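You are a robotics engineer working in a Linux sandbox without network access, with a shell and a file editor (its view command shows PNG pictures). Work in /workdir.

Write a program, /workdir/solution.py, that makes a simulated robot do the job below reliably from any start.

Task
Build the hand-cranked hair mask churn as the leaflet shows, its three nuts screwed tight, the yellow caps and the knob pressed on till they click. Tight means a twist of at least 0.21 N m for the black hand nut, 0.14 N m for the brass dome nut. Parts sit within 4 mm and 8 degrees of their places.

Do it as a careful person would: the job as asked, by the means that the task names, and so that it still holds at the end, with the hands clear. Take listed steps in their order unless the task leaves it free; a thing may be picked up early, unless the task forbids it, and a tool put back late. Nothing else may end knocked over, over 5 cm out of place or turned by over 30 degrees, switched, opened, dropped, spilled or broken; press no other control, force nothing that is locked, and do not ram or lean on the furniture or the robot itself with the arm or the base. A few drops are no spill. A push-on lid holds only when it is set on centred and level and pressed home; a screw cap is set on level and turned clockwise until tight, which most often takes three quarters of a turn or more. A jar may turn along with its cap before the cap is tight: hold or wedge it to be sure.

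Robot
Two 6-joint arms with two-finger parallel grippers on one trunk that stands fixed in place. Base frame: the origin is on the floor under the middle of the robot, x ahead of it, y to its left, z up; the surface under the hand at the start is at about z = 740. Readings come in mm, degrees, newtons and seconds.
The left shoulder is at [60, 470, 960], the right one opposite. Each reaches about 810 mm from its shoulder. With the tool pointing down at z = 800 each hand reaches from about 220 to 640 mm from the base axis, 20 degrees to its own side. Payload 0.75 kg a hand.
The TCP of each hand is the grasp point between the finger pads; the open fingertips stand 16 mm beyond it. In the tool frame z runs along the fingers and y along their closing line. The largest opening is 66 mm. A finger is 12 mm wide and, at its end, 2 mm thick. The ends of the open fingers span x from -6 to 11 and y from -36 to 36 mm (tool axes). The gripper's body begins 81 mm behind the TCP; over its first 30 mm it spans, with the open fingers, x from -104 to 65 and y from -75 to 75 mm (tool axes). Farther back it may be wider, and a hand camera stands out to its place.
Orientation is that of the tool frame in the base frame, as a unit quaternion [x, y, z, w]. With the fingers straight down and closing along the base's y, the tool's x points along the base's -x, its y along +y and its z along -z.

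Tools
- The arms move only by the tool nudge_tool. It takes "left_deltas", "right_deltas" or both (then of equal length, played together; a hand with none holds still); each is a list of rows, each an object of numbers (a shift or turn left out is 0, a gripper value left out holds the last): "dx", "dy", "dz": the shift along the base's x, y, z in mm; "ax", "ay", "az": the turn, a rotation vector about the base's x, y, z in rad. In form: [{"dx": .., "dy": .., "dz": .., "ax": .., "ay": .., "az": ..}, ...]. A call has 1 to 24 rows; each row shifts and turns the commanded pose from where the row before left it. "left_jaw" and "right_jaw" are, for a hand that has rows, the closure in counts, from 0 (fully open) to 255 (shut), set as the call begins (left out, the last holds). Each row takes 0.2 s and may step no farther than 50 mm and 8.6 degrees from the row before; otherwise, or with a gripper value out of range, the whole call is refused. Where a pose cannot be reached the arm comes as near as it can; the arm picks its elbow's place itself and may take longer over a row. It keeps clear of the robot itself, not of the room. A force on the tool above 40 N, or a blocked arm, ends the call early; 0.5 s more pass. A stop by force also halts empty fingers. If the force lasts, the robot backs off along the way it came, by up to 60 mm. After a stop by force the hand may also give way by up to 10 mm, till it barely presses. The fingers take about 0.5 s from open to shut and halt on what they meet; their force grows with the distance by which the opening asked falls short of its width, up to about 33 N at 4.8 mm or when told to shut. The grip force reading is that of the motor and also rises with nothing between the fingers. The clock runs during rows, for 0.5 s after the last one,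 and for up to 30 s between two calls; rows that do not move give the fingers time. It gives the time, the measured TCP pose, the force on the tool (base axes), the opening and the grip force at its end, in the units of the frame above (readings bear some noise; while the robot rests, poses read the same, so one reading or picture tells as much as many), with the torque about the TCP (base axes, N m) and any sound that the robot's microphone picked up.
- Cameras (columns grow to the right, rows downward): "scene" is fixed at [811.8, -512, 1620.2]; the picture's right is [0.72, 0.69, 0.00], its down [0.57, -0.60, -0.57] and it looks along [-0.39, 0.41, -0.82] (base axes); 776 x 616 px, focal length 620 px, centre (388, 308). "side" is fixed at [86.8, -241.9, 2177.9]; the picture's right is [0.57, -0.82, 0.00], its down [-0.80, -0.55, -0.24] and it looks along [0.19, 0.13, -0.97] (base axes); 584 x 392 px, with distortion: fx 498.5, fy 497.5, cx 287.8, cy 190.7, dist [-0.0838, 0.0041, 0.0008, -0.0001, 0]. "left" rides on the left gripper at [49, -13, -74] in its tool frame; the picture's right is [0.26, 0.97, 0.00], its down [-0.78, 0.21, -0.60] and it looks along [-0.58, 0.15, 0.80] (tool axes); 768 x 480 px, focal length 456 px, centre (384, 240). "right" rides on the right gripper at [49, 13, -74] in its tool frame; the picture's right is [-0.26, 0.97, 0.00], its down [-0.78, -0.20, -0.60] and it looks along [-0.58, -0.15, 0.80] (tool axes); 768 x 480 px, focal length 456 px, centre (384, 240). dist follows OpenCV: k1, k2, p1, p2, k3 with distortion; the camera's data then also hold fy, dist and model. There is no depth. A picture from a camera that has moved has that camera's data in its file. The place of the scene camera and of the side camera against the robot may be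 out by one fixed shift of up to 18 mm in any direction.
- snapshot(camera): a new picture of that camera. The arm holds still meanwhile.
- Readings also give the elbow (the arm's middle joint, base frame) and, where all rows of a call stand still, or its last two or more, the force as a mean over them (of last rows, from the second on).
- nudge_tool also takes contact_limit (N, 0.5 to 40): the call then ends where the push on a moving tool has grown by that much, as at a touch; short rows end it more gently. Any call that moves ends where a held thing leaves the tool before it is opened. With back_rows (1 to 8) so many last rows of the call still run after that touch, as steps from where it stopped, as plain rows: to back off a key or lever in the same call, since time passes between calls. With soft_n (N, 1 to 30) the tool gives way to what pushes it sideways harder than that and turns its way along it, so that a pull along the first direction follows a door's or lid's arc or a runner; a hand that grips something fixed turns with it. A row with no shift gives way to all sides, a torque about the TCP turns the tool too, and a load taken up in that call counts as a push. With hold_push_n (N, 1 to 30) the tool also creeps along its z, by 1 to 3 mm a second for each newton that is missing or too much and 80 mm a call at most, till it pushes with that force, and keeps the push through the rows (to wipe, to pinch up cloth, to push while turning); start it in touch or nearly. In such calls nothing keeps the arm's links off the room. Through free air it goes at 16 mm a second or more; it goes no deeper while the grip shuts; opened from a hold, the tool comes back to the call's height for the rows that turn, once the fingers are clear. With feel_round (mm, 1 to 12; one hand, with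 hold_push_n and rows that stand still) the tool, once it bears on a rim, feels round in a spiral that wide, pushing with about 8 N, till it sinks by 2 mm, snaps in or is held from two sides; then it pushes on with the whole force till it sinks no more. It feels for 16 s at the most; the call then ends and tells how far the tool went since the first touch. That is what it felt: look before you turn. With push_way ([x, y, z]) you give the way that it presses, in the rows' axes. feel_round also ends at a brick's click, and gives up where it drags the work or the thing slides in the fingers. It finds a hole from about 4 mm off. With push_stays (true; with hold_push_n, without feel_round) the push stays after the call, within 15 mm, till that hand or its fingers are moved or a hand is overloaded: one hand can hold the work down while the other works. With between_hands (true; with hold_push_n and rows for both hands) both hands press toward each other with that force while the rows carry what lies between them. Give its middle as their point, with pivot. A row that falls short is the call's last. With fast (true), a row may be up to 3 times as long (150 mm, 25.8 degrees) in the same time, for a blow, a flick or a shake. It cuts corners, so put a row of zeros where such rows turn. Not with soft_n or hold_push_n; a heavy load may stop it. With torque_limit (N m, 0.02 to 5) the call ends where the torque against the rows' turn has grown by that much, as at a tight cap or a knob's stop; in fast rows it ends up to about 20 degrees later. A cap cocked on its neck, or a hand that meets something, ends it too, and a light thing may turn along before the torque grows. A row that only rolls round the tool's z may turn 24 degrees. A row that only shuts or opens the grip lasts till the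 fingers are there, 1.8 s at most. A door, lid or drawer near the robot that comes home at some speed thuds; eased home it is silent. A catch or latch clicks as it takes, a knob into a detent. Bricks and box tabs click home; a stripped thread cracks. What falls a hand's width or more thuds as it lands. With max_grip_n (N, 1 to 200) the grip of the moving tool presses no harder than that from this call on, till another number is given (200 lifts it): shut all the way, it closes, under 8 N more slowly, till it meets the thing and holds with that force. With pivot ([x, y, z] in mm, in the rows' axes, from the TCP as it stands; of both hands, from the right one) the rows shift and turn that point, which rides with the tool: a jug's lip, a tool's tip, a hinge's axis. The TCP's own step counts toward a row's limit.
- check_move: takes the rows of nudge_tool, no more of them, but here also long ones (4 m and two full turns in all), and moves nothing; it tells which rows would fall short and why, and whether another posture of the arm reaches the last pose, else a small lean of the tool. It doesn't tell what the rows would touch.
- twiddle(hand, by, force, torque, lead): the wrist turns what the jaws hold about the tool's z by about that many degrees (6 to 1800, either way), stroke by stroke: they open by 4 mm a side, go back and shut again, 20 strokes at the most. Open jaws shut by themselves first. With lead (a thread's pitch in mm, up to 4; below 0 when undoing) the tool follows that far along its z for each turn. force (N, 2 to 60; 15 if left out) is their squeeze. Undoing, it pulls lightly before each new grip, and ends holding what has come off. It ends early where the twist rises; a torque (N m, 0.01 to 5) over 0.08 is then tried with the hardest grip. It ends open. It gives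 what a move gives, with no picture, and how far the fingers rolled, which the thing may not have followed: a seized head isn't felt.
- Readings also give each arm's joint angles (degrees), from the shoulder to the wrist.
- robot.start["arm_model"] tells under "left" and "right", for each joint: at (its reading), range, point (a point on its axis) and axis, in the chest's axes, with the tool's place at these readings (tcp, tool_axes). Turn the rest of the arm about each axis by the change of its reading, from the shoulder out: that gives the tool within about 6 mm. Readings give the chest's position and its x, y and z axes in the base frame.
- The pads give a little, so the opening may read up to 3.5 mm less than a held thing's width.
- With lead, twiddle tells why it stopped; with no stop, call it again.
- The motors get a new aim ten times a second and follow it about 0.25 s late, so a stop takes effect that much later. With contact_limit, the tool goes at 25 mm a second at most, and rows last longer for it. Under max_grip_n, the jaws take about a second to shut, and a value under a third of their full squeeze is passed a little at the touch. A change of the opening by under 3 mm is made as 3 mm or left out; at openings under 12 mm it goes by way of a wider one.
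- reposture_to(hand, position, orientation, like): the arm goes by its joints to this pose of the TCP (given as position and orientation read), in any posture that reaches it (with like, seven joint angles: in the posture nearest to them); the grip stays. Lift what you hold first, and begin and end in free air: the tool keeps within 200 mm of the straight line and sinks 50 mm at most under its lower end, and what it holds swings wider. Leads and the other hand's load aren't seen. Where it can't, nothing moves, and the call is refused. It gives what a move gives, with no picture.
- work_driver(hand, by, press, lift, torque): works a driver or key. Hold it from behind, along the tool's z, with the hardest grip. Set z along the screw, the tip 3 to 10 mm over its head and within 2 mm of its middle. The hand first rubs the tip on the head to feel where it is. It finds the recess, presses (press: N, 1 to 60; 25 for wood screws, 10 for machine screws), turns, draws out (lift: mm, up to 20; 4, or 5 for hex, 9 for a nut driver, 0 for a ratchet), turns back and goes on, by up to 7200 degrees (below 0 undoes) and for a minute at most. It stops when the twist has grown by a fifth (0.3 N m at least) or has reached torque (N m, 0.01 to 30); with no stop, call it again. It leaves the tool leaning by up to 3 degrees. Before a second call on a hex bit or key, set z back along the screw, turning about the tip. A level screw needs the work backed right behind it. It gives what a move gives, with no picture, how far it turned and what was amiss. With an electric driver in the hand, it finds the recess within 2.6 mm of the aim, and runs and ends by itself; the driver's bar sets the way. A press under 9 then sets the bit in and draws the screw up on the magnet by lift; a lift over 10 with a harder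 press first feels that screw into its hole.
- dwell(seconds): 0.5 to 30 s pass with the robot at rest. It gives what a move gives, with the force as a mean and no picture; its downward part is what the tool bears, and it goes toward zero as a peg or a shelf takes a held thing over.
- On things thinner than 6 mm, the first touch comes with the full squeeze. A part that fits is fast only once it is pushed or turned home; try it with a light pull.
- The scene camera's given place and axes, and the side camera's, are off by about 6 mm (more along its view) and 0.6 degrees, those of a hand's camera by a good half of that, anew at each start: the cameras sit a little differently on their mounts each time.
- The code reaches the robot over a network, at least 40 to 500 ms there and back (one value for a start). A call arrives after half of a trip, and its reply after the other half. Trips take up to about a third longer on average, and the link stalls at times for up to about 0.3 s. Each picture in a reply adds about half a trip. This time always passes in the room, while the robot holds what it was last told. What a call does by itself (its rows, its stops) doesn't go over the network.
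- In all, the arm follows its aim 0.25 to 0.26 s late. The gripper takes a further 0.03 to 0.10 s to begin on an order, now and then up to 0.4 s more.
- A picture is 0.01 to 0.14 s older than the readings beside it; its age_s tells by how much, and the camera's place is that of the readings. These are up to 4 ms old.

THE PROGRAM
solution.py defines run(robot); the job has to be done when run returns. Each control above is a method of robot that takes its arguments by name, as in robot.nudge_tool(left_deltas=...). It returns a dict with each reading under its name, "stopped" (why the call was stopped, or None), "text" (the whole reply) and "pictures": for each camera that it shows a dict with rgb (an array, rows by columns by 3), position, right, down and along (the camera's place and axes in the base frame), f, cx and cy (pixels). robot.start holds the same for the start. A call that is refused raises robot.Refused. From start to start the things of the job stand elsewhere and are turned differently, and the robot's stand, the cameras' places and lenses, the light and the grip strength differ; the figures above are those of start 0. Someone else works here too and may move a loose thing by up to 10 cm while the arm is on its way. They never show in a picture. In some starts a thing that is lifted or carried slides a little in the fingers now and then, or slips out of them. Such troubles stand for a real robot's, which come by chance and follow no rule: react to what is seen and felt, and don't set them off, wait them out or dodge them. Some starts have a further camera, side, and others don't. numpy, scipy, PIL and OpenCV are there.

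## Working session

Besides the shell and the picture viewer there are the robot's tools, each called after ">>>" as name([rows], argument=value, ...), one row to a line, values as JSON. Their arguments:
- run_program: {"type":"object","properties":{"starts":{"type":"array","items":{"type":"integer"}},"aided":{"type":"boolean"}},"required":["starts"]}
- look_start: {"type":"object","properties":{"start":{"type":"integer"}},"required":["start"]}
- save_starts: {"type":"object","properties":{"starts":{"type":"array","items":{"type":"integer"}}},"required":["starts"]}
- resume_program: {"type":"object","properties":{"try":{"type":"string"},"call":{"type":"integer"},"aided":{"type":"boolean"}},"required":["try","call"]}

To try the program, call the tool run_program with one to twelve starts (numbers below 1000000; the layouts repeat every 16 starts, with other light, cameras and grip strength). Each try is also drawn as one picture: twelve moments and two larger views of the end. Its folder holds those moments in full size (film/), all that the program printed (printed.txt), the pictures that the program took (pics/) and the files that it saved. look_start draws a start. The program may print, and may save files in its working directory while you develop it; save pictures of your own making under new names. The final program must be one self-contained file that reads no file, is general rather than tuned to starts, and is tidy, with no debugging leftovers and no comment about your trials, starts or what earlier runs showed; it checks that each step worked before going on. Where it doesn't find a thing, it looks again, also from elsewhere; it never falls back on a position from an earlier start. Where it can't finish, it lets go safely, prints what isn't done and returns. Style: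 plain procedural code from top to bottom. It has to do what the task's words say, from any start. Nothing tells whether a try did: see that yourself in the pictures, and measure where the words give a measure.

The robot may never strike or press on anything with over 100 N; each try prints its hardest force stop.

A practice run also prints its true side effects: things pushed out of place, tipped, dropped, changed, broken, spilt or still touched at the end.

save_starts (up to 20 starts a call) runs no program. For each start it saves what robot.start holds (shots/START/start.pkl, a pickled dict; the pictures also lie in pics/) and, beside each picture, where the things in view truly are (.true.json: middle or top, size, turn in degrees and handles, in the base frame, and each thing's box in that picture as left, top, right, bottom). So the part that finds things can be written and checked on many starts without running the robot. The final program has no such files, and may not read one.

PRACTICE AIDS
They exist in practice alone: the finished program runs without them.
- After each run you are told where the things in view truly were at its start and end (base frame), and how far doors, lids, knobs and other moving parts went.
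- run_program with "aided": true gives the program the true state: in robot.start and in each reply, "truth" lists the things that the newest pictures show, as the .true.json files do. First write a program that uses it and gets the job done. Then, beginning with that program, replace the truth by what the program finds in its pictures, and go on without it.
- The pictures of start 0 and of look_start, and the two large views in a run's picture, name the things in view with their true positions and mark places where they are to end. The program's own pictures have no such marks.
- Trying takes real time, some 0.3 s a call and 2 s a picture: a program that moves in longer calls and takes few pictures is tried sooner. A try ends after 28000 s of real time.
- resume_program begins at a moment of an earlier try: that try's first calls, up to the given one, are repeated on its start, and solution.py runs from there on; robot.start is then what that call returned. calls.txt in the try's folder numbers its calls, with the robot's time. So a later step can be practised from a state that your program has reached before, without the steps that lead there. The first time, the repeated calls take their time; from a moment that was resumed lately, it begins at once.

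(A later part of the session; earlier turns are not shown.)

```bash
cd /workdir; cat dev/t_dry.py; cat dev/x20.py; cat dev/hook*.py
```

```text
# whole flow with a perfect mock robot and perfect sight: reports planning dead ends, reach and hand collisions
from lib import *
import time, traceback
OUT=[]; N=dict(rows=0,calls=0,strokes=0); WARN={}
def warn(text,value):
    key=(text,traceback.extract_stack()[-3].name+'<'+'<'.join(f.name for f in traceback.extract_stack()[-4:-7:-1])); WARN[key]=min(WARN.get(key,1e9),value)
def setq(h,q): arms[h].update(q=np.array(q),T=tool_at(h,q))
def follow_(paths,pace=30.,rest=0,touching=False,may_stop=False,jaw=None,**o):
    N['calls']+=1
    for h,path in paths.items():
        rows,_=rows_along(h,path,pace); N['rows']+=len(rows)+rest
        if jaw is not None: arms[h]['width']=jaw
        qs=np.vstack([np.linspace(a,b,int(np.abs(b-a).max()/DEG/2)+2) for a,b in zip([arms[h]['q'],*path],path)]); T=np.array([tool_at(h,q) for q in qs])
        if len(paths)==1:
            H=heights(apart(arms[h]['held'])); r=headroom(H,T,BODY).min()
            if r<3: warn('body',r)
            r=headroom(H,T,np.vstack(finger_corners(CLAW,arms[h]['width']))).min()
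            if r<-1 and not arms[h]['held']: warn('claw',r)
            o=arms[other(h)]; d=norm(T[:,None,:3,3]-T[:,None,:3,2]*np.array([0,80,160])[:,None]-apply(o['T'],[0,0,-80])).min()
            if d<130: warn('hands',d)
        if qs[:,2].min()<12.5*DEG: warn('reach',qs[:,2].min()/DEG)
        if qs[:,4].min()<8*DEG: warn('wrist',qs[:,4].min()/DEG)
        if np.abs(qs[:,3]).max()>130*DEG or np.abs(qs[:,5]).max()>175*DEG: warn('roll',-np.abs(qs[:,[3,5]]).max()/DEG)
        setq(h,path[-1])
    return True
def nearest(h):
    p=apply(arms[h]['T'],[0,0,10]); return min((q for k,q in things.items() if k!='mat'),key=lambda q:norm(apply(q['T'],q['skin'])-p).min()-3*(q['name']=='base'))
def set_jaw_(h,w,**o): N['calls']+=1; arms[h]['width']=w if w else WIDTH[0]
def send_(rows,jaw=None,**o):
    for h in rows: arms[h]['width']=28 if any(norm(middle(things[k])-arms[h]['T'][:3,3])<25 for k in ('nut','nut 2')) else 7
    return True
def roll_(h,to,pace=23,torque_limit=None):
    q=arms[h]['q'].copy(); q[5]=to; setq(h,q)
    if torque_limit in (.12,.1): N['strokes']+=1; return N['strokes']%2
    return torque_limit in (None,.15)
def grip_(v):
    a=arms[v['hand']]; things[a['held']]['T']=a['T']@a['grip']; return True
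def part_(views,key,*a,**k):
    things[key]['share']=1
    if things[key].get('placed'): things[key]['T']=seated(key,things[key]['placed'][2])
    return True
WIDTH=[0]; _pick=pick; _slide=slide_base
def pick_(key,hand,grasp):
    WIDTH[0]=HOLDS[things[key]['name']][0][4]-1; OUT.append(f"{key[:3]}:{hand[0].upper()}{np.degrees(np.arctan2(-grasp[2,0],-grasp[2,2])):.0f}"); _pick(key,hand,grasp)
def slide_(goal): OUT.append(f"[{goal[0,3]:.0f},{goal[1,3]:.0f},{np.degrees(heading(goal)):.0f}]"); _slide(goal)
C.follow,C.set_jaw,C.send,C.roll,C.check_grip,C.check_part,C.pick,C.slide_base=follow_,set_jaw_,send_,roll_,grip_,part_,pick_,slide_
C.look=lambda h:dict(hand=h); C.check_churn=lambda *a,**k:True; C.press=lambda h:True; C.refined=lambda *a:dict(share=0); C.bear=lambda *a:0
C.search=lambda key,near:things[key].update(lost=False)
def pr(s):
    if sys.exc_info()[0] is not Trouble: traceback.print_exc()
    OUT.append("!!"+s+"@"+"<".join(f.name for f in traceback.extract_tb(sys.exc_info()[2])[:0:-1]))
    if os.environ.get("STOP"): pickle.dump((dict(things),{h:dict(a) for h,a in arms.items()},LASTARGS),open(f"/tmp/stop_{i}.pkl","wb")); raise KeyboardInterrupt
C.print=pr
RNG=np.random.default_rng(int(os.environ.get('FAULT',0)))
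def chance(p): return bool(os.environ.get('FAULT')) and RNG.random()<p
C.wrong_way_round=lambda *a:np.float64(-.07)
if os.environ.get('FAULT'):
    _lower=C.lower
    C.lower=lambda h,g,l:(_lower(h,g,l+6) and False) if chance(.25) else _lower(h,g,l)
    C.check_part=lambda *a,**k:np.bool_(not chance(.06) and part_(*a,**k))
    C.check_churn=lambda *a,**k:not chance(.02)
    C.search_churn=lambda:things['base'].update(lost=False)
    C.check_grip=lambda v:np.bool_(grip_(v) and not chance(.03))
    C.press=lambda h:not chance(.3)
    import atexit
    HIT=set()
    def tracer(f,e,a):
        if f.f_code.co_filename.endswith('churn.py') and f.f_code.co_firstlineno>1000:
            def local(f,e,a): HIT.add(f.f_lineno); return local
            return local
    sys.settrace(tracer); atexit.register(lambda:pickle.dump(HIT,open(f"/tmp/hit_{os.environ['FAULT']}.pkl",'wb')))
LASTARGS={}
def keep(name):
    f=getattr(C,name)
    def g(*a,**k): LASTARGS[name]=a; return f(*a,**k)
    setattr(C,name,g)
keep("vantage"); keep("clearest_way")
def shake(seed):
    rng=np.random.default_rng(seed); notes=[]
    for k,p in list(things.items()):
        if k in('mat','base','bridge') or rng.random()>.3: continue
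        for _ in range(200):
            tilt=rng.choice(p['rests']) if rng.random()<.5 else (90 if k=='knob' else 0)
            if tilt==54: tilt=0
            R=rot_z(rng.uniform(0,6.3))@rot_y(tilt*DEG)@rot_z(45*DEG*(tilt==90)); xy=middle(p)[:2]+rng.uniform(-70,70,2)
            q=settled(p,R,xy); W=apply(q['T'],q['skin']); H=grown(heights(apart(k)),8)
            if on_table(W).all() and (H[cells(W)]<=MAT+1).all() and np.ptp(floor(W))==0: things[k]=q; notes.append(f'{k}/{tilt}'); break
    return notes
for i in sys.argv[1:]:
    r=surveys()[int(i)%16]; load_found(r); notes=shake(int(i)) if int(i)>=16 else []; things['base']['seat']=np.eye(4); [p.update(unsure=np.bool_(True)) for p in things.values() if p['name'] in CAPS]; OUT.clear(); WARN.clear(); N.update(rows=0,calls=0); t0=time.time(); failed_grips.clear()
    for h in SIDE: arms[h].update(force=np.zeros(3),held=None,width=66); setq(h,joints_for(h,PARK[h]))
    try:
        persist(centre_base)
        for s in STEPS:
            persist(install,*s)
            for (a,b),v in WARN.items(): OUT.append(f'<<{a} {v:.0f} {b}>>')
            WARN.clear()
        free_hands()
    except (Trouble,KeyboardInterrupt) as t: OUT.append("GAVE UP")
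    print(i,start_of(r)%16,notes,round(time.time()-t0),N,' '.join(OUT),flush=True)
_run, _print = run, print
def print(*a, **k):
    if 'file' in k: return _print(*a, **k)
    import sys, traceback
    if sys.exc_info()[0] not in (None, Trouble): log('PRINT BUG', traceback.format_exc()); _print('BUG', traceback.format_exc())
    if not isinstance(a[0], int): log('PRINT', *a); a = (CALLS[0], *a)
    _print(*a)
def _a(_, r): log({k: round(float(p.get('score', 0)), 2) for k, p in things.items()}); TAG[0] = ''; _pickle.dump(state(), open('state_survey.pkl', 'wb'))
wrap_fn('survey', _a, lambda: TAG.__setitem__(0, 'survey'))
def _a(_, r, *s): log('DONE', STEPS.index(s), s[0], f"t={LAST.get('clock', 0):.0f}", _time.strftime('%H:%M')); _pickle.dump(state(), open(f'state_{STEPS.index(s)}.pkl', 'wb'))
wrap_fn('install', _a)
def run(r):
    _run(Counted(r))
import pickle as _pickle, time as _time
from PIL import Image as _Image
np.set_printoptions(linewidth=220, suppress=True, precision=1)
LOG = []
TAG = ['']
CALLS = [0]
LAST = {}
TRUTH, TRUTH_AT = [], [0]
def log(*a):
    with open('log.txt', 'a') as f: print(CALLS[0], *a, file=f)
def say(*a):
    log(*a); print(CALLS[0], *a)
class Counted:
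    def __init__(self, r): self.r, self.start, self.Refused = r, r.start, r.Refused
    def __getattr__(self, name):
        def call(**kw):
            rep = getattr(self.r, name)(**kw); CALLS[0] += 1
            if rep.get('truth'): TRUTH[:] = rep['truth'] if isinstance(rep['truth'], list) else rep['truth']['things']; TRUTH_AT[0] = CALLS[0]
            if name != 'snapshot':
                LAST.update(rep)
                hs = [h for h in SIDE if h + '_deltas' in kw or kw.get('hand') == h] or list(SIDE)
                opts = {k: (len(v) if k.endswith('deltas') else v) for k, v in kw.items()}
                extra = [l for l in rep['text'].split('\n') if not l.startswith(('left_', 'right_', 'chest', 'clock', 'left joints', 'right joints', 'stops so far', 'stopped in'))]
                log(' ', name, opts, f"t={rep['clock']:.0f}", *[f"{h[0]} p={np.array(rep[h + '_position'])} F={np.array(rep[h + '_contact_force'])} w={rep[h + '_width']} g={rep[h + '_grasp_force']}" for h in hs], rep['stopped'] or '', ' '.join(extra)[:600])
            return rep
        return call
_make_view = make_view
def make_view(hand, picture):
    v = _make_view(hand, picture); a = arms[hand]; v['n'] = len(LOG); v['call'] = CALLS[0]
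    LOG.append(dict(hand=hand, read=a['q'].copy(), width=a['width'], tag=TAG[0], errors=a['errors'].copy(), mount=a['mount'].copy(), slack=a['slack'].copy(), call=CALLS[0], state=state()))
    _pickle.dump(LOG, open('looks.pkl', 'wb'))
    return v
def state():
    return dict(things={k: {a: (b.copy() if a == 'T' else b) for a, b in p.items() if a == 'name' or a not in KINDS[p['name']]} for k, p in things.items()}, arms={h: dict(a) for h, a in arms.items()}, calls=CALLS[0])
def save(tag):
    _pickle.dump(state(), open(f"state_{tag.replace(' ', '_')}.pkl", 'wb')); say('saved', tag, f"t={LAST.get('clock', 0):.0f}")
def load(path):
    s = _pickle.load(open('/workdir/runs/' + path, 'rb')); things.update({k: dict(KINDS[p['name']], **p) for k, p in s['things'].items()}); arms.update(s['arms']); CALLS[0] = s['calls']
def begin(r):
    global link
    link = Counted(r)
def show(v, tag, keys=None):
    im = ((np.clip(v['image'], 0, 255) / 255.) ** .7 * 255).astype(np.uint8); ps = [p for p in things.values()]
    for k, p in things.items():
        if k != 'mat' and (keys is None or k in keys):
            for u in outline(v, p, ps)['uv'][::2]: cv2.circle(im, tuple(np.round(u * 8).astype(int)), 5, (255, 0, 255), -1, cv2.LINE_AA, 3)
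    cv2.putText(im, f"{v['call']} {tag}", (5, 20), 0, .6, (255, 255, 0), 2)
    _Image.fromarray(im).save(f"v{v['call']:04d}.jpg", quality=88)
def rel(A, B):
    """A against B: shift and turn in degrees"""
    return f"{A[:3, 3] - B[:3, 3]} {turn_vector(A[:3, :3] @ B[:3, :3].T) / DEG}"
TRUE_NAME = {'base': 'churn base', 'pot': 'enamel pot', 'bar': 'pivot bar', 'paddle': 'wire paddle', 'sleeve': 'black sleeve', 'bush': 'brass bush', 'gear': 'small gear', 'bridge': 'green bridge', 'collar': 'steel collar', 'big gear': 'big gear', 'crank': 'crank arm', 'cap': 'yellow shaft cap', 'nut': 'hand nut', 'dome nut': 'dome', 'knob': 'knob'}
TRUE_BASE = []
def truly(key):
    """true middle of a part in the true base's frame, beside my estimate in my base's frame"""
    b = [t for t in TRUTH if t['name'] == 'churn base']
    if b: TRUE_BASE[:] = b
    p = things[key]; mine = inverse(things['base']['T']) @ p['T']; m = apply(mine, p['middle'])
    text = f"mine {m} yaw {heading(mine) / DEG:.1f} tilt {lean(mine) / DEG:.1f}"
    if not TRUE_BASE: return text
    b = TRUE_BASE[0]; B = inverse(at(b['centre'][0], b['centre'][1], 748, (b['yaw'] + 180) * DEG))
    ts = [t for t in TRUTH if TRUE_NAME.get(p['name'], p['name'].split()[-1]) in t['name']]
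    if not ts: return text
    t = min(ts, key=lambda t: norm(apply(B, t['centre']) - m))
    return text + f" true {apply(B, t['centre'])} yaw {wrap(t['yaw'] - b['yaw'], 360):.1f} tilt {t.get('tilt')} z {np.array(t.get('foot_top_z', [0, 0])) - 748}"
MOVES = []
_follow = follow
def follow(paths, **k):
    before = {h: dict(hand=h, q0=arms[h]['q'].copy(), slack0=arms[h]['slack'].copy(), path=np.array(paths[h]), held=arms[h]['held'], touching=k.get('touching', False), pace=k.get('pace', 30), rest=k.get('rest', 0), lead=rows_along(h, paths[h], k.get('pace', 30.))[1], tag=TAG[0]) for h in paths}
    try:
        return _follow(paths, **k)
    finally:
        for h, b in before.items():
            MOVES.append(dict(b, q1=arms[h]['q'].copy(), F=LAST.get(h + '_contact_force'), M=LAST.get(h + '_moment'), call=CALLS[0], stopped=LAST.get('stopped'), rub=np.array(arms[h].get('rubbing', 1)).copy()))
            with open('moves.pkl', 'ab') as f: _pickle.dump(MOVES[-1], f)
def wrap_fn(name, after, before=lambda *a, **k: None):
    f = globals()[name]
    def g(*a, **k):
        s = before(*a, **k); r = f(*a, **k); after(s, r, *a, **k); return r
    globals()[name] = g
def tilt_of(G): return round(np.degrees(np.arctan2(-G[2, 0], -G[2, 2])))
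def _a(_, r, *a, **k): LAST['fit'] = (round(r[1], 2), r[2])
wrap_fn('fit', _a)
def _a(T, ok, views, key, spread, *_, **__): log('part', key, ok, round(things[key].get('share', 0), 2), rel(things[key]['T'], T), 'at', (inverse(things['base']['T']) @ things[key]['T'])[:3, 3], 'tool', (inverse(things[key]['T']) @ views[-1]['tool'])[:3, 3]); show(views[-1], 'part ' + key)
wrap_fn('check_part', _a, lambda views, key, spread, *_, **__: things[key]['T'])
def _a(G, s, view): log('grip', s, LAST.get('fit'), rel(arms[view['hand']]['grip'], G)); show(view, 'grip')
wrap_fn('check_grip', _a, lambda view: arms[view['hand']]['grip'])
def _a(T, s, view, again=False): log('churn', s, LAST.get('fit'), rel(things['base']['T'], T), 'z', round(things['base']['T'][2, 3] - MAT, 1)); show(view, 'churn')
wrap_fn('check_churn', _a, lambda view, again=False: things['base']['T'])
def _a(_, r, *a): log('plan', r[2], things['base']['T'][:2, 3], round(r[0], 1), [(l[1], round(l[0], 1), 'tilt', tilt_of(l[2]), l[3][:3, 3]) for l in r[1] if len(l) > 1])
wrap_fn('plan_step', _a)
def off(hand, goal): return (inverse(goal) @ held_pose(hand))[:3, 3]
def _a(_, r, hand, goal, level): log('lower', round(level, 1), r, off(hand, goal), arms[hand]['force'])
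wrap_fn('lower', _a)
def _a(_, r, hand, goal, level): log('hover', round(level, 1), off(hand, goal))
wrap_fn('hover', _a)
def _a(_, r, hand, key, seat): log('verify', key, round(things[key].get('share', 0), 2), truly(key))
wrap_fn('verify', _a)
def _a(_, goal, hand, host, seat, entry):
    key = arms[hand]['held']; things[key]['T'] = held_pose(hand); log('aimed', key, hand, off(hand, goal), truly(key), '| host', truly(host) if host != 'base' else '', '| cam', (inverse(things['base']['T']) @ arms[hand]['T'] @ arms[hand]['mount'])[:3, 3] - (inverse(things['base']['T']) @ held_pose(hand))[:3, 3])
wrap_fn('aim', _a)
def _a(q, r, hand, to, **k): log('roll', round((arms[hand]['q'][5] - q[5]) / DEG, 1), (arms[hand]['q'] - q)[:5] / DEG, 'M', LAST[hand + '_moment'], 'tilt', round(180 - lean(arms[hand]['T']) / DEG, 1), r)
wrap_fn('roll', _a, lambda hand, to, **k: arms[hand]['q'])
def where(hand): return (inverse(things['base']['T']) @ held_pose(hand))[:3, 3]
def _a(s, r, hand, T, force): log('bear', force, where(hand), arms[hand]['force'])
wrap_fn('bear', _a)
def _a(s, r, hand, goal, within): log('shifted', off(hand, goal))
wrap_fn('shift_to', _a)
def _a(T, r, hand): log('watch', rel(things['base']['T'], T))
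wrap_fn('watch', _a, lambda hand: things['base']['T'])
def _a(T, r, goal): log('slid', T[:3, 3], goal[:3, 3], things['base']['T'][:3, 3], round(stretch(things['base']['T'], STUD_TOPS, SIDE)), round(stretch(things['base']['T'], [AXLE_TOP], SIDE)))
wrap_fn('slide_base', _a, lambda goal: things['base']['T'])
def _a(T, r, key, near): say('found', key, round(things[key]['score'], 2), middle(things[key]), 'tilt', round(lean(things[key]['T']) / DEG), 'was', near)
wrap_fn('search', _a)
ATTEMPTS = 4
def _a(_, r, hand, goal, level): log('rub', off(hand, goal), arms[hand]['force'])
wrap_fn('rub', _a)
def _a(_, r, views, part, others):
    if part['name'] in ('cap', 'knob', 'dome nut'): log('wrong way', part['name'], round(r, 2), len(views))
wrap_fn('wrong_way_round', _a)
```

```bash
cd /workdir; cat src/s7_planning.py src/s8_handling.py
```

```text
# ---------------------------------------------------------------- planning

def block(low, high, step=11.):
    axes = [np.linspace(a, b, int((b - a) / step) + 2) for a, b in zip(low, high)]
    points = np.stack(np.meshgrid(*axes), -1).reshape(-1, 3)
    return points[((points == low) | (points == high)).any(1)]


def wireframe(corners, step):
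    return np.vstack([np.linspace(a, b, int(norm(b - a) / step) + 2) for i, a in enumerate(corners) for b in corners[:i]])


def thinned(points, cell):
    return points[np.unique(np.round(points / cell), axis=0, return_index=True)[1]]


BODY = thinned(np.vstack([block([-24, -75, -115], [24, 75, -81]), block([-35, -35, -240], [35, 35, -81]),
                          block([-104, -28, -135], [-30, 28, -84]), block([24, -25, -98], [66, 25, -70])]), 8)
CLAW = np.vstack([FINGER, thinned(wireframe(FINGER, 2), 4), thinned(wireframe(KNUCKLE, 4), 8)])
MAP_CORNER, MAP_CELL = np.array([0., -800.]), 2.
MAP = np.stack(np.meshgrid(np.arange(450), np.arange(800), indexing='ij'), -1) * MAP_CELL + MAP_CORNER
# The ribs and pegs of the mat, on which parts are laid out.
HOLDERS = kind('holders', 'mat', [solid(box(8, 58, u, 103), 0, 8) for u in (-90, 90)] +
               [solid(circle(4, u, v), 0, 30) for u, v in ((200, 28), (275, 28), (350, 48), (350, 113))])
# The front edge (x, z) of the shelf that carries the arms, and the balls round the hand (centre, radius) that have to clear it.
SHELF, GUARDS = (144, 834), np.array([[0, 38, -55, 81], [0, -38, -55, 81], [-144, 0, -110, 35], [0, 0, -118, 108]])
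REACH = 588.
TILTS = np.r_[-170:-50:10, -50:90:5, 90:181:10]
PARK = {hand: pose(DOWN, [290, 400 * side, 1040]) for hand, side in SIDE.items()}
# Where a kind is gripped: x, y, height of the fingertips, how far they reach past its axis, width, step of the closing direction.
HOLDS = {'base': [(x, 0, z, 6, 8, 15) for x in (105, -105) for z in (40, 70, 95, 110.5)],
         'pot': [(0, y, 42, 10, 3, 15) for y in (52.5, -52.5)],
         'bar': [(x, 0, 22, 9, 6, 15) for x in (20, -20)],
         'paddle': [(0, 0, 62, 8, 12, 15)],
         'sleeve': [(0, 0, 58, 10, 20, 15)],
         'bridge': [(x, 0, -2, 6, 50, 180) for x in (-5, -15, 5, 15)],
         'nut': [(0, 0, z, 5, 29, 15) for z in (4, 6)],
         'collar': [(0, 0, z, 3, 24, 15) for z in (1, 3)],
         'bush': [(0, 0, z, 3, 28, 15) for z in (7, 9)],
         'gear': [(0, 0, z, 4, 47, 36) for z in (2, 4)],
         'cap': [(0, 0, z, 5, 18, 15) for z in (2, 4)],
         'big gear': [(0, 0, 16, 8, 24, 15)],
         'crank': [(0, 0, z, 4, 32, 15) for z in (1, 3)],
         'knob': [(0, 0, 12, 6, 22, 15)],
         'dome nut': [(0, 0, z, 6, 24, 15) for z in (3, 6)]}
failed_grips = []


def grasps(name, tilts):
    """The tool's poses in a part's frame at which it can be gripped, and a cost for each. A tilt above 0 lowers the camera."""
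    found, costs = [], []
    for x, y, low, past, _, step in HOLDS[name]:
        yaws = np.arange(0, 360, step) + 90 * (name == 'gear')
        tilt, yaw = (a.ravel() * DEG for a in np.meshgrid(tilts, yaws))
        R = rot_y(-tilt) @ DOWN
        rise, tall = past * np.abs(np.cos(tilt)) + 5 * np.abs(np.sin(tilt)), KINDS[name]['height']
        centre = np.outer(np.where((np.abs(tilt) > 100 * DEG) & (tall < 20), tall - rise - 1.5, low + rise), UP) + [0, y, 0]
        found.append(pose(rot_z(yaw), [x, 0, 0]) @ pose(R, centre - R @ [3 * ('nut' not in name), 0, 15.5 - past]))
        costs.append(np.abs(tilt / DEG - 12) / 30 + .5 * (low > HOLDS[name][0][2]) + np.abs(x - HOLDS[name][0][0]) / 30 * (name == 'bridge'))
    return np.vstack(found), np.concatenate(costs)


def opening(name):
    return min(max(HOLDS[name][0][4] + 12, 18), 59)


def cells(points):
    index = np.round((points[..., :2] - MAP_CORNER) / MAP_CELL).astype(int)
    return np.clip(index[..., 0], 0, MAP.shape[0] - 1), np.clip(index[..., 1], 0, MAP.shape[1] - 1)


def heights(parts):
    """A map of the heights of the table, the leaflet, the wall and some parts."""
    if 'mat' not in things:
        return np.full(MAP.shape[:2], MAT + 122, np.float32)
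    x, y = np.moveaxis(MAP - things['mat']['T'][:2, 3], -1, 0)
    H = np.where((x > 260) | (x < -230), TABLE + 50, floor(MAP))
    H = np.where((x > 195) & (np.abs(y) < 270), TABLE + 30 + 1.3 * (x - 195), H)
    H = np.float32(np.where(y < -622, 2000, np.where(MAP[..., 0] < SHELF[0] + 30, SHELF[1] + 30, H)))
    shapes = []
    for part in (*parts, dict(HOLDERS, T=things['mat']['T'])):
        for s in part['solids'] * (part['name'] != 'mat'):
            rim = s['rod'] if 'rod' in s else [np.r_[p, z] for p in s['outline']['p'][::2] for z in (s['z0'], s['z1'])]
            points = apply(part['T'], np.array(rim))
            shapes.append((points[:, 2].max(), points, 'rod' in s or any(hole.get('r', 0) > 30 for hole in s['holes'])))
    drawn = np.zeros_like(H)
    for top, points, hollow in sorted(shapes, key=lambda shape: shape[0]):
        hull = cv2.convexHull(np.int32((points[:, 1::-1] - MAP_CORNER[::-1]) / MAP_CELL * 16))
        if hollow:
            cv2.polylines(drawn, [hull], True, top, 1, shift=4)
        else:
            cv2.fillConvexPoly(drawn, hull, top, shift=4)
    return np.maximum(H, drawn)


def grown(H, margin):
    size = 2 * round(margin / MAP_CELL) + 1
    return cv2.dilate(H, cv2.getStructuringElement(cv2.MORPH_ELLIPSE, (size, size)))


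def headroom(H, T, points):
    """For each pose, how far the lowest of some points that ride with it lies above a map of heights."""
    W = apply(T, points)
    return (W[..., 2] - H[cells(W)]).min(-1)


def strain(hand, T, reach=REACH):
    """How awkward tool poses are for an arm; infinite where it cannot take them."""
    q = joints_for(hand, T) / DEG
    wrist = norm(apply(inverse(arms[hand]['stand']) @ T, [0, 0, -HAND]) - SHOULDER[hand])
    clear = (norm(np.maximum(apply(T, GUARDS[:, :3])[..., ::2] - SHELF, 0)) > GUARDS[:, 3]).all(-1)
    able = (clear & (wrist < reach) & (wrist > 230) & (q[..., 1] < 67) & (q[..., 2] < 160) & (np.abs(q[..., 3]) < 115) &
            (q[..., 4] > 14) & (q[..., 4] < 118) & (np.abs(q[..., 5]) < 162) & (T[..., 2, 2] < -.05))
    cost = ((np.maximum(wrist - 535, 0) / 35) ** 2 + (q[..., 3] / 70) ** 2 + (q[..., 5] / 110) ** 2 +
            (np.maximum(45 - q[..., 4], 0) / 20) ** 2)
    return np.where(able, cost, np.inf)


def grip_costs(hand, T, part, others, rise):
    """What it costs to grip a part among others with the tool at each of the poses T, and to go up from there by rise."""
    _, first, same = np.unique(np.round(T.reshape(-1, 16) @ np.sqrt(np.arange(16)), 5), return_index=True, return_inverse=True)
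    T = T[first]
    cost = np.maximum(strain(hand, T), strain(hand, shifted(T, UP * rise), REACH + 8) - 1.5)
    for failed in failed_grips:
        cost += 3 * (norm(T[:, :3, 3] - failed[:3, 3]) < 25) * ((T[:, :3, :3] * failed[:3, :3]).sum((1, 2)) > 2.7)
    able = np.flatnonzero(np.isfinite(cost))
    fingers = np.vstack(finger_corners(CLAW, opening(part['name'])))
    around, every = heights(others), heights([*others, part])
    for H, points, least, penalty in ((grown(every, 2), fingers, 0, np.inf), (grown(every, 8), BODY, 5, np.inf),
                                      (grown(around, 5), fingers, -.1, 1.), (grown(around, 16), BODY, 14, .7)):
        for batch in np.array_split(able, len(able) // 400 + 1):
            cost[batch] += np.where(headroom(H, T[batch], points) < least, penalty, 0)
        able = able[np.isfinite(cost[able])]
    return cost[same]


def apart(key):
    return [part for name, part in things.items() if name != key]


def turned(T, period):
    """The poses that look like T for a part with this period."""
    return T @ pose(rot_z(np.arange(0, 360, period or 15) * DEG), np.zeros(3))


def plan_grip(key, start, goals, rise, tilts=TILTS):
    """The cost, hand and grasp that best take a part from its pose start to one of some goals, and that goal."""
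    part, best = things[key], (np.inf,)
    G, own = grasps(part['name'], tilts)
    for hand in SIDE:
        cost = own + grip_costs(hand, start @ G, dict(part, T=start), apart(key), 50)
        able = np.flatnonzero(np.isfinite(cost))
        if len(able):
            T = (goals[:, None] @ G[able]).reshape(-1, 4, 4)
            total = cost[able] + 1.5 * grip_costs(hand, T, dict(part, T=goals[0]), apart(key), rise).reshape(len(goals), -1)
            i, j = np.unravel_index(total.argmin(), total.shape)
            best = min(best, (total[i, j], hand, G[able[j]], goals[i]), key=lambda plan: plan[0])
    return best


def outer_points(hand, width=0):
    """Points on the outside of a hand, opened at least to a width, and of what it holds, in the tool's frame."""
    arm = arms[hand]
    points = [BODY, *finger_corners(CLAW[::3], max(arm['width'], width))]
    if arm['held']:
        points.append(apply(arm['grip'], thinned(np.vstack([things[arm['held']]['skin'] * [1, k, 1] for k in (1, .6, .2)]), 4)))
    return np.vstack(points)


def ways(hand, start, end):
    """The ways between two poses, the shortest first: how far they rise at either end, and the poses that they pass between."""
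    found = []
    for up, down in np.ndindex(7, 7):
        ends = [shifted(start, UP * up * 25), shifted(end, UP * down * 25)]
        top = max(T[2, 3] for T in ends)
        near = [shifted(T, 120 * unit((SHOULDER[hand] - T[:3, 3]) * [1, 1, 0]) + UP * (top - T[2, 3])) for T in ends]
        able = np.isfinite(strain(hand, np.array(ends + near), REACH + 9)) | [up == 0, down == 0, False, False]
        found += [(up + down + cost, up, down, [ends[0], *detour, ends[1]]) for cost, detour, usable in (
            (0, [], True), (4, near[:1], able[2]), (4, near[1:], able[3]), (5, [shifted(PARK[hand], [70, -200 * SIDE[hand], 0])], True),
            (7, near, able[2] and able[3])) if usable and able[0] and able[1]]
    return [way[1:] for way in sorted(found, key=lambda way: way[0])]


def clearest_way(hand, T, points):
    """The shortest way to a pose on which some points of a hand keep well clear of everything, or else the clearest way."""
    tops, choice = heights(apart(arms[hand]['held'])), ways(hand, arms[hand]['T'], T)
    for margin in (14, 6):
        H, best = grown(tops, margin), (0, None)
        for way in choice:
            q = joints_for(hand, np.array(way[2]))
            samples = np.vstack([np.linspace(a, b, int(np.abs(b - a).max() / (2.5 * DEG)) + 2) for a, b in zip(q, q[1:])])
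            room = headroom(H, np.array([tool_at(hand, sample) for sample in samples]), points).min()
            if room > 16:
                return way
            best = max(best, (room, way), key=lambda found: found[0])
        if best[1]:
            return best[1]
    raise Trouble(f'the {hand} hand has no clear way')


def travel(hand, T, jaw=None):
    """Takes a hand, with what it holds, to a pose: straight up, across where that clears everything, and straight down."""
    held = arms[hand]['held']
    up, down, poses = clearest_way(hand, T, outer_points(hand, jaw or 0))
    if up:
        go(hand, poses[0], pace=20)
    follow({hand: joints_for(hand, np.array(poses[1:]))}, pace=24 if held else 36, rest=1, jaw=None if held else jaw)
    if down:
        follow({hand: [joints_for(hand, poses[-1]), *straight(hand, poses[-1], T)]}, pace=20, rest=1)


def park(hand):
    if norm(arms[hand]['T'][:3, 3] - PARK[hand][:3, 3]) > 15:
        travel(hand, PARK[hand])


def other(hand):
    return 'left' if hand == 'right' else 'right'


def sighting(hand, point, yaw, distance, least):
    """The pose, leaning by least degrees or what the reach asks, from which a hand's camera sees a point from about a distance."""
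    outwards = unit(np.r_[point[:2] - SHOULDER[hand][:2], 0])
    R = np.array([turn(np.cross(outwards, UP) * tilt * DEG) for tilt in range(least, 60, 5)]) @ rot_z(-SIDE[hand] * yaw * DEG) @ DOWN
    H = grown(heights(list(things.values())), 14)
    for more in (0, 30, 60):
        T = pose(R, point - R @ apply(MOUNT[hand], (distance + more) * unit(np.array([0, -.2, 1]))))
        able = np.flatnonzero((strain(hand, T) < 4) & (headroom(H, T, outer_points(hand, 66)) > 16))
        if len(able):
            return T[able[0]]
    return None


def in_sight(hand, T, points):
    """Which of some points a hand's camera would see from each of the poses T, past the fingers, the held part and the churn."""
    arm = arms[hand]
    view = dict(T=arm['mount'], tool=np.eye(4), f=456, centre=np.array([384, 240]), image=np.zeros((480, 768)))
    mask_fingers(view, arm['width'] if arm['held'] else 66)
    near = [part for part in apart(arm['held']) if part.get('seat') is not None and norm(middle(part) - points[0]) < 160]
    framed = np.array([in_picture(view, project(view, local)) for local in apply(inverse(T), points)])
    shown = framed.copy()
    for tool, seen in zip(T, shown):
        for part in near + [dict(things[arm['held']], T=tool @ arm['grip'])] if arm['held'] else near:
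            back = inverse(part['T'])
            seen &= ~hidden(part['solids'], apply(back, points), apply(back @ tool, arm['mount'][:3, 3]))
    return framed, shown


def vantage(hand, near, point, radius):
    """The pose, close to near and turned like it if that will do, from which a hand's camera best sees what lies round a point."""
    arm, H = arms[hand], grown(heights(apart(arms[hand]['held'])), 14)
    rays = unit(np.array([(u, v, 1) for u in (0, -.2, .2, -.4, .4) for v in (-.1, -.25)]))
    distances = np.repeat(np.arange(110, 260, 20.) + radius, len(rays))
    rim = circle(radius)['p'][::3]
    points = np.vstack([point + np.c_[rim, np.ones(len(rim))], np.r_[point[:2], max(point[2] - 50, MAT)]])
    tipping, best = np.cross(unit(np.r_[point[:2] - SHOULDER[hand][:2], 0]), UP), (np.inf, 0, None)
    for turning, yaw, tip in sorted((np.hypot(yaw, 1.5 * tip), yaw, tip) for yaw in range(-90, 91, 30) for tip in range(-30, 31, 15)):
        R = turn(tipping * tip * DEG) @ rot_z(yaw * DEG) @ near[:3, :3]
        T = pose(R, point - apply(arm['mount'], np.tile(rays, (8, 1)) * distances[:, None]) @ R.T)
        able = np.flatnonzero((headroom(H, T, outer_points(hand, 66 * (not arm['held']))) > 16) & np.isfinite(strain(hand, T)))
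        if len(able):
            framed, shown = in_sight(hand, T[able], points)
            shares = shown[:, :-1].mean(1)
            costs = (distances[able] + 250 * (1 - shares) - 70 * framed[:, -1] + 3 * (able % len(rays)) +
                     .5 * norm(T[able, :3, 3] - near[:3, 3]) + turning / 2 + 200 * (shares < .6))
            best = min(best, (costs.min(), shares[costs.argmin()], T[able[costs.argmin()]]), key=lambda found: found[0])
        if best[1] >= .6:
            break
    if best[2] is None:
        raise Trouble(f'the {hand} hand has no place to look from')
    return best[2]


def close_views(hand, near, point, radius):
    """One view after another of what lies round a point: first from near, then from either side."""
< truncated lines 276-292 >
...s.append(look(hand))
    return views


def table_sights(hand, yaw_by=0):
    return [(np.array([x, y * SIDE[hand], MAT]), yaw + yaw_by) for x, y, yaw in SURVEY]


def survey():
    """Looks the table over with both hands, calibrates them and finds the parts."""
    views = []
    for hand in SIDE:
        park(hand)
    for hand in SIDE:
        own = views_of(hand, table_sights(hand), 320)
        park(hand)
        measure_mount(hand, own)
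        for view in own:
            aim_view(view)
            mask_fingers(view, 66)
        measure_cast(hand, own)
        views += own
    things['mat'] = find_mat(views)
    for names in (('base', 'bridge'), ('pot', 'bar', 'big gear', 'sleeve'), ('knob', 'bush', 'cap', 'dome nut', 'nut', 'gear')):
        find_all(views, names)
        calibrate(views, [part for part in things.values() if lean(part['T']) < DEG], (6, 5, 4, 3, 2, 2, 1.5))
    find_all(views, ('crank', 'paddle', 'collar'))
    for hand, arm in arms.items():
        arm['T'] = tool_at(hand, arm['q'])
    for key in [name + ' 2' * k for name, part in KINDS.items() for k in range(part['count'])]:
        if key not in things:
            search(key, things['mat']['T'][:3, 3])
    things['base']['seat'] = np.eye(4)


def rounds_of_views(point):
    """Ever more views: first round a point, then of the whole table, then of the whole table from other sides."""
    ring = [(point + [x, y, 0], yaw) for x, y, yaw in ((0, 0, 15), (-70, 0, 60), (0, 70, -30), (70, 0, 40), (0, -70, 0))]
    views = []
    for sights in ([ring, ring], map(table_sights, SIDE), [table_sights(hand, 35) for hand in SIDE]):
        for hand, own in zip(SIDE, sights):
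            views += views_of(hand, [sight for sight in own if sight[0][1] * SIDE[hand] > -110], 290)
            park(hand)
        yield views


def search(key, near):
    """Finds a loose part anew; one that was placed on the churn and shows nowhere else is taken to be there still."""
    part = KINDS[key.removesuffix(' 2')]
    for views in rounds_of_views(np.r_[near[:2], MAT]):
        found = find(views, part, apart(key))
        if found and found[0]['score'] > .42:
            things[key] = found[0]
            return
    if things.get(key, {}).get('placed'):
        things[key]['lost'] = False
        return
    raise Trouble(f'the {key} is nowhere to be seen')


def search_churn():
    """Finds the base anew, with all that is built on it."""
    T, loose = things['base']['T'], [part for key, part in things.items() if key not in built()]
    for views in rounds_of_views(T[:3, 3]):
        for guess in find(views, KINDS['base'], loose, within=norm(GRID - T[:2, 3]) < 150):
            start = at(*guess['T'][:2, 3], MAT, heading(T) + wrap(heading(guess['T']) - heading(T), np.pi)) @ inverse(T)
            motion, share, _, _ = fit(best_views(views, middle(guess), 4), [things[key] for key in built()], T[:3, 3],
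                                      [5, 5, .5, .002, .002, .05], loose, start, (12, *CLOSE))
            if share > .4:
                move_churn(motion)
                things['base']['lost'] = False
                return
    raise Trouble('the churn is nowhere to be seen')


# ---------------------------------------------------------------- handling

CLOSE = (9, 7, 5, 3, 2, 1.5)
# How far the parts that are free to move in their seats may have shifted and turned there.
PLAY = {'bar': [1.5, 1.5, .1, .003, .003, .04], 'paddle': [1, 1, .1, .012, .012, .05], 'gear': [.7, .7, .1, .01, .01, .07],
        'cap': [.7, .7, .1, .01, .01, .01], 'big gear': [.4, .4, .1, .01, .01, .07], 'crank': [.6, .6, .4, .025, .025, .06],
        'knob': [1.5, 1.5, 1, .03, .03, .01]}
# The crank may have swung round far, and so may the bar about one of its pins.
SWINGS = {'crank': [at(0, 0, 0, a * DEG) for a in range(-36, 37, 6)],
          'bar': [at(0, x * a * DEG, 0, a * DEG) for a in range(-16, 17, 4) for x in (-20, 20)]}


def built():
    return [key for key, part in things.items() if part.get('seat') is not None]


def seated(key, seat):
    """The pose of a part in the middle of a seat, turned as it is. The crank's arm weighs it down to one side."""
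    place = things['base']['T'] @ seat
    sag = 0 if key != 'crank' else 3 if 'dome nut' in built() else 7
    droop = twist(np.array([0, 0, 0, 0, sag * DEG, 0]), np.array([12, 0, 0]))
    return place @ at(0, 0, 0, heading(inverse(place) @ things[key]['T'])) @ droop


def snap(key):
    things[key]['T'] = seated(key, things[key]['seat'])


def move_churn(motion):
    for key, part in things.items():
        if key in built() or part.get('placed'):
            things[key] = moved(part, motion)


def check_churn(view, again=False):
    """Fits the firm parts of the churn, as one, to a view; again means that a view from close by was fitted just before."""
    T = things['base']['T']
    if not again:
        move_churn(at(*T[:2, 3], MAT, heading(T)) @ inverse(T))
    firm = [key for key in built() if things[key]['name'] not in PLAY]
    tries = [([.5, .5, .5, .001, .001, .002], CLOSE[2:])] if again else [([1.5, 1.5, 1.2, .003, .003, .007], CLOSE),
                                                                         ([7, 7, 1.2, .003, .003, .04], (30, 22, 16, 12, *CLOSE))]
    for spread, reaches in tries:
        motion, share, count, _ = fit([view], [things[key] for key in firm], view['tool'][:3, 3], spread,
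                                      [part for key, part in things.items() if key not in firm], reaches=reaches)
        if count > 25 and share > .42:
            move_churn(motion)
            return True
    return False


def need_churn(view):
    if not check_churn(view):
        things['base']['lost'] = True
        raise Trouble('the churn is not where it was')


def check_part(views, key, spread, lifts=(0,), swings=()):
    """Fits one part to close views, also trying it higher up by lifts and moved by swings; tells whether it is about where it was."""
    part, others = things[key], apart(key)
    guesses = [part] + [glide(views, moved(part, at(0, 0, lift)), others, 2 * spread[0])[1] for lift in lifts]
    guesses += [dict(part, T=part['T'] @ swing) for swing in swings]
    fits = [refined(views, guess, others, spread, CLOSE) for guess in guesses]
    best = max(fits, key=lambda guess: guess['share'] + .03 * (guess is fits[0]))
    if best['share'] > .35:
        things[key] = best
    return best['share'] > .35


def check_play(view, key):
    """Fits a built part to a view if it is free to move in its seat; tells whether it is there."""
    name = things[key]['name']
    if name == 'crank':
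        snap(key)
    return name not in PLAY or check_part([view], key, PLAY[name], swings=SWINGS.get(name, ()))


def check_ends(key):
    """Looks from close by, and from several sides, which end of a cap-like part has the hole."""
    point, reversal = middle(things[key]), 0
    hand = 'left' if point[1] > 0 else 'right'
    park(other(hand))
    for yaw in (15, 75, -45, 135):
        for view in views_of(hand, [(point, yaw)] if abs(reversal) < .12 else [], 170):
            if check_part([view], key, [3, 3, .7, .05, .05, .05]):
                reversal += wrong_way_round([view], things[key], apart(key))
    things[key] = dict(turned_over(things[key]) if reversal > 0 else things[key], unsure=False)


def check_grip(view):
    """Fits the held part to a view of its hand; it may have slid down between the pads, swung or spun."""
    arm = arms[view['hand']]
    part, own, pads = things[arm['held']], [dict(view, T=arm['mount'])], np.array([3., 0, 10])
    down, axis = -view['tool'][2, :3] * [1, 0, 1], arm['grip'][:3, 2]
    spins = (-.2, -.1, 0, .1, .2) if part['period'] else (0,)
    slips = [(slide, 0, 0) for slide in np.arange(-3, min(25, part['height']), 3)]
    slips += [(slide, swing, spin) for slide in (-2, 3) for swing in np.linspace(-.3, .3, 7) for spin in spins]
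    motion, share, count, _ = fit(own, [dict(part, T=arm['grip'])], pads, [1.5, .5, 1.2, .01, .02, .03], reaches=CLOSE[1:])
    best = share * count / (count + 10), motion @ arm['grip']
    for slide, swing, spin in slips:
        grip = twist(np.r_[slide * down, spin * axis + [0, swing, 0]], pads) @ arm['grip']
        motion, share, count, _ = fit(own, [dict(part, T=grip)], pads, [3, .5, 2.5, .01, .05, .06], reaches=(18, 13, *CLOSE))
        best = max(best, (share * count / (count + 10) - .045 - .004 * abs(slide), motion @ grip), key=lambda guess: guess[0])
    motion, share, _, _ = fit(own, [dict(part, T=best[1])], pads, [1, .5, 1, .01, .015, .02], reaches=CLOSE[2:])
    if share > .4:
        arm['grip'] = motion @ best[1]
    part['T'] = view['tool'] @ arm['grip']
    return share > .4


def close_in(hand, T, width):
    """Brings the fingers, opened to a width, down round what is to be gripped with the tool at T."""
    if norm((T - arms[hand]['T'])[:3, 3]) > 12:
        travel(hand, shifted(T, UP * 22), jaw=width)
    line_up(hand, shifted(T, UP * 9), -UP, np.zeros(3), 1.8, 1)
    nudge(hand, UP * (T[2, 3] - arms[hand]['T'][2, 3]), pace=4)


def pick(key, hand, grasp):
    arm, part = arms[hand], things[key]
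    park(other(hand))
    failed_grips.append(part['T'] @ grasp)
    travel(hand, vantage(hand, part['T'] @ grasp, middle(part), part['size']), jaw=66)
    give = .01 + .04 * (lean(part['T']) > DEG)
    view = look(hand)
    part['lost'] = True
    if not check_part([view], key, [3, 3, .7, give, give, .05]):
        raise Trouble(f'the {key} is not where it was')
    if wrong_way_round([view], things[key], apart(key)) > .08:
        things[key] = dict(turned_over(things[key]), lost=False)
        raise Trouble(f'the {key} lies the other way round')
    close_in(hand, things[key]['T'] @ grasp, opening(part['name']))
    set_jaw(hand, 0, max_grip_n=200)
    if abs(arm['width'] + 1 - HOLDS[part['name']][0][4]) > 3.2:
        raise Trouble(f'the {key} is not between the fingers')
    grip = inverse(arm['T']) @ things[key]['T']
    arm.update(held=key, grip=shifted(grip, [0, -apply(grip, grasp[:3, 3])[1], 0]))
    things[key].update(lost=False, home=things[key]['T'])
    failed_grips.pop()
    nudge(hand, UP * 40, pace=8)


def approach(goal):
    """The side from which a part comes to a goal: along its own axis if that is upright, else from above."""
    return goal[:3, 2] if lean(goal) < 20 * DEG else UP


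def height(hand, goal):
    """How far the held part is above a goal."""
    return (held_pose(hand) - goal)[:3, 3] @ approach(goal)


def fitting_points(part):
    """The points of a part that have to meet their goal."""
    return np.array([(-105, 0, 0), (105, 0, 0)] if part['name'] == 'bridge' else [(0, 0, 0)])


def aside(hand, goal):
    points = fitting_points(things[arms[hand]['held']])
    return norm(np.cross(apply(held_pose(hand), points) - apply(goal, points), approach(goal))).max()


def lower(hand, goal, level):
    """Lowers the held part to a level above its goal, step by step while it follows; tells whether it got there."""
    start = arms[hand]['T']
    top = aimed = height(hand, goal)
    while (before := height(hand, goal)) > level + 1.5 and aside(hand, goal) < 6:
        aimed = min(aimed - 2.5, max(level, before - 10))
        go(hand, shifted(start, approach(goal) * (aimed - top)), pace=3.5, rest=1, touching=True)
        if height(hand, goal) > max(aimed + (5 if arms[hand]['force'][2] > 4 else 9), before - 1.5):
            break
    return height(hand, goal) < level + 2.5 and aside(hand, goal) < 6


def hover(hand, goal, level):
    """Lines the held part up at a level above its goal."""
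    grip = arms[hand]['grip']
    points = apply(grip, fitting_points(things[arms[hand]['held']]))
    line_up(hand, shifted(goal, level * approach(goal)) @ inverse(grip), -approach(goal), points, .9, 2)


def let_go(hand):
    """Eases the push off and opens the fingers a little."""
    arm = arms[hand]
    nudge(hand, np.zeros(3))
    for _ in range(5):
        if arm['force'][2] > 6:
            send({hand: [row([0, 0, (arm['force'][2] - 3) / 2.2])]})
    key, arm['held'] = arm['held'], None
    things[key]['T'] = held_pose(hand)
    set_jaw(hand, opening(things[key]['name']))


def free_spots(part, R, hands):
    """The pose, turned by R, in which a part is best set down, handy for some hands and with room round it; none if there is no room."""
    H = heights([other for other in things.values() if other is not part])
    level = (H == floor(MAP)) & on_table(MAP)
    room = np.maximum(*(cv2.distanceTransform(np.uint8(level & (H == z)), cv2.DIST_L2, 3) for z in (MAT, TABLE))) * MAP_CELL
    roomy = room > norm((part['skin'] - part['middle']) @ R[:2].T).max() + 5
    if part['name'] == 'bridge' or not roomy.any():
        return []
    around = cv2.distanceTransform(np.uint8(H <= MAT + 1), cv2.DIST_L2, 3) * MAP_CELL
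    remote = np.max([norm(MAP - SHOULDER[hand][:2]) for hand in hands], 0)
    cost = (np.maximum(np.abs(remote - 420), 40) + np.maximum(310 - MAP[..., 0], 0) - 1.5 * np.minimum(around, 45) +
            .05 * norm(MAP - middle(part)[:2]) + (H == TABLE) * (15 if R[2, 2] > .5 else 150))
    return [settled(part, R, MAP[roomy][cost[roomy].argmin()])['T']]


def set_down(hand, goal):
    """Stands the held part on the table."""
    key = arms[hand]['held']
    travel(hand, shifted(goal, 25 * UP) @ inverse(arms[hand]['grip']))
    check_grip(look(hand))
    hover(hand, goal, 9)
    lower(hand, goal, -1)
    let_go(hand)
    things[key] = settled(things[key], goal[:3, :3], middle(things[key]))


def halts(part, T):
    """The poses in which a part that lies at T may be laid down on its way: upright, or on its side if it is not upright yet.

    The bridge can only be turned round on its ribs.
    """
    if part['name'] == 'bridge':
        return [turned(T, 180)[1:]]
    ways = [rot_z(yaw * DEG) for yaw in range(0, part['period'] or 90, 90)]
    if lean(T) > 40 * DEG and 90 in part['rests']:
        ways += [rot_z(yaw * DEG) @ rot_y(90 * DEG) @ rot_z(45 * DEG) for yaw in range(0, 360, 90)]
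    return [turned(spot, 360 if part['period'] > 45 else part['period'])
            for hands in (SIDE, ['left' if T[1, 3] > 0 else 'right']) for R in ways for spot in free_spots(part, R, hands)]


def plan_fetch(key, start, goals, rise, tilts, most=2):
    """The cheapest way to take a part from start to one of some goals, with at most so many halts: its cost and its legs."""
    direct = plan_grip(key, start, goals, rise, tilts)
    best = direct[0], [direct]
    if most and direct[0] > 6:
        firsts = sorted((plan_grip(key, start, halt, 30) for halt in halts(things[key], start)), key=lambda leg: leg[0])
        for further in range(most):
            for first in firsts:
                if first[0] + 4 + 12 * further < best[0]:
                    cost, legs = plan_fetch(key, first[3], goals, rise, tilts, further)
                    best = min(best, (first[0] + 3 + cost, [first, *legs]), key=lambda plan: plan[0])
    return best
```

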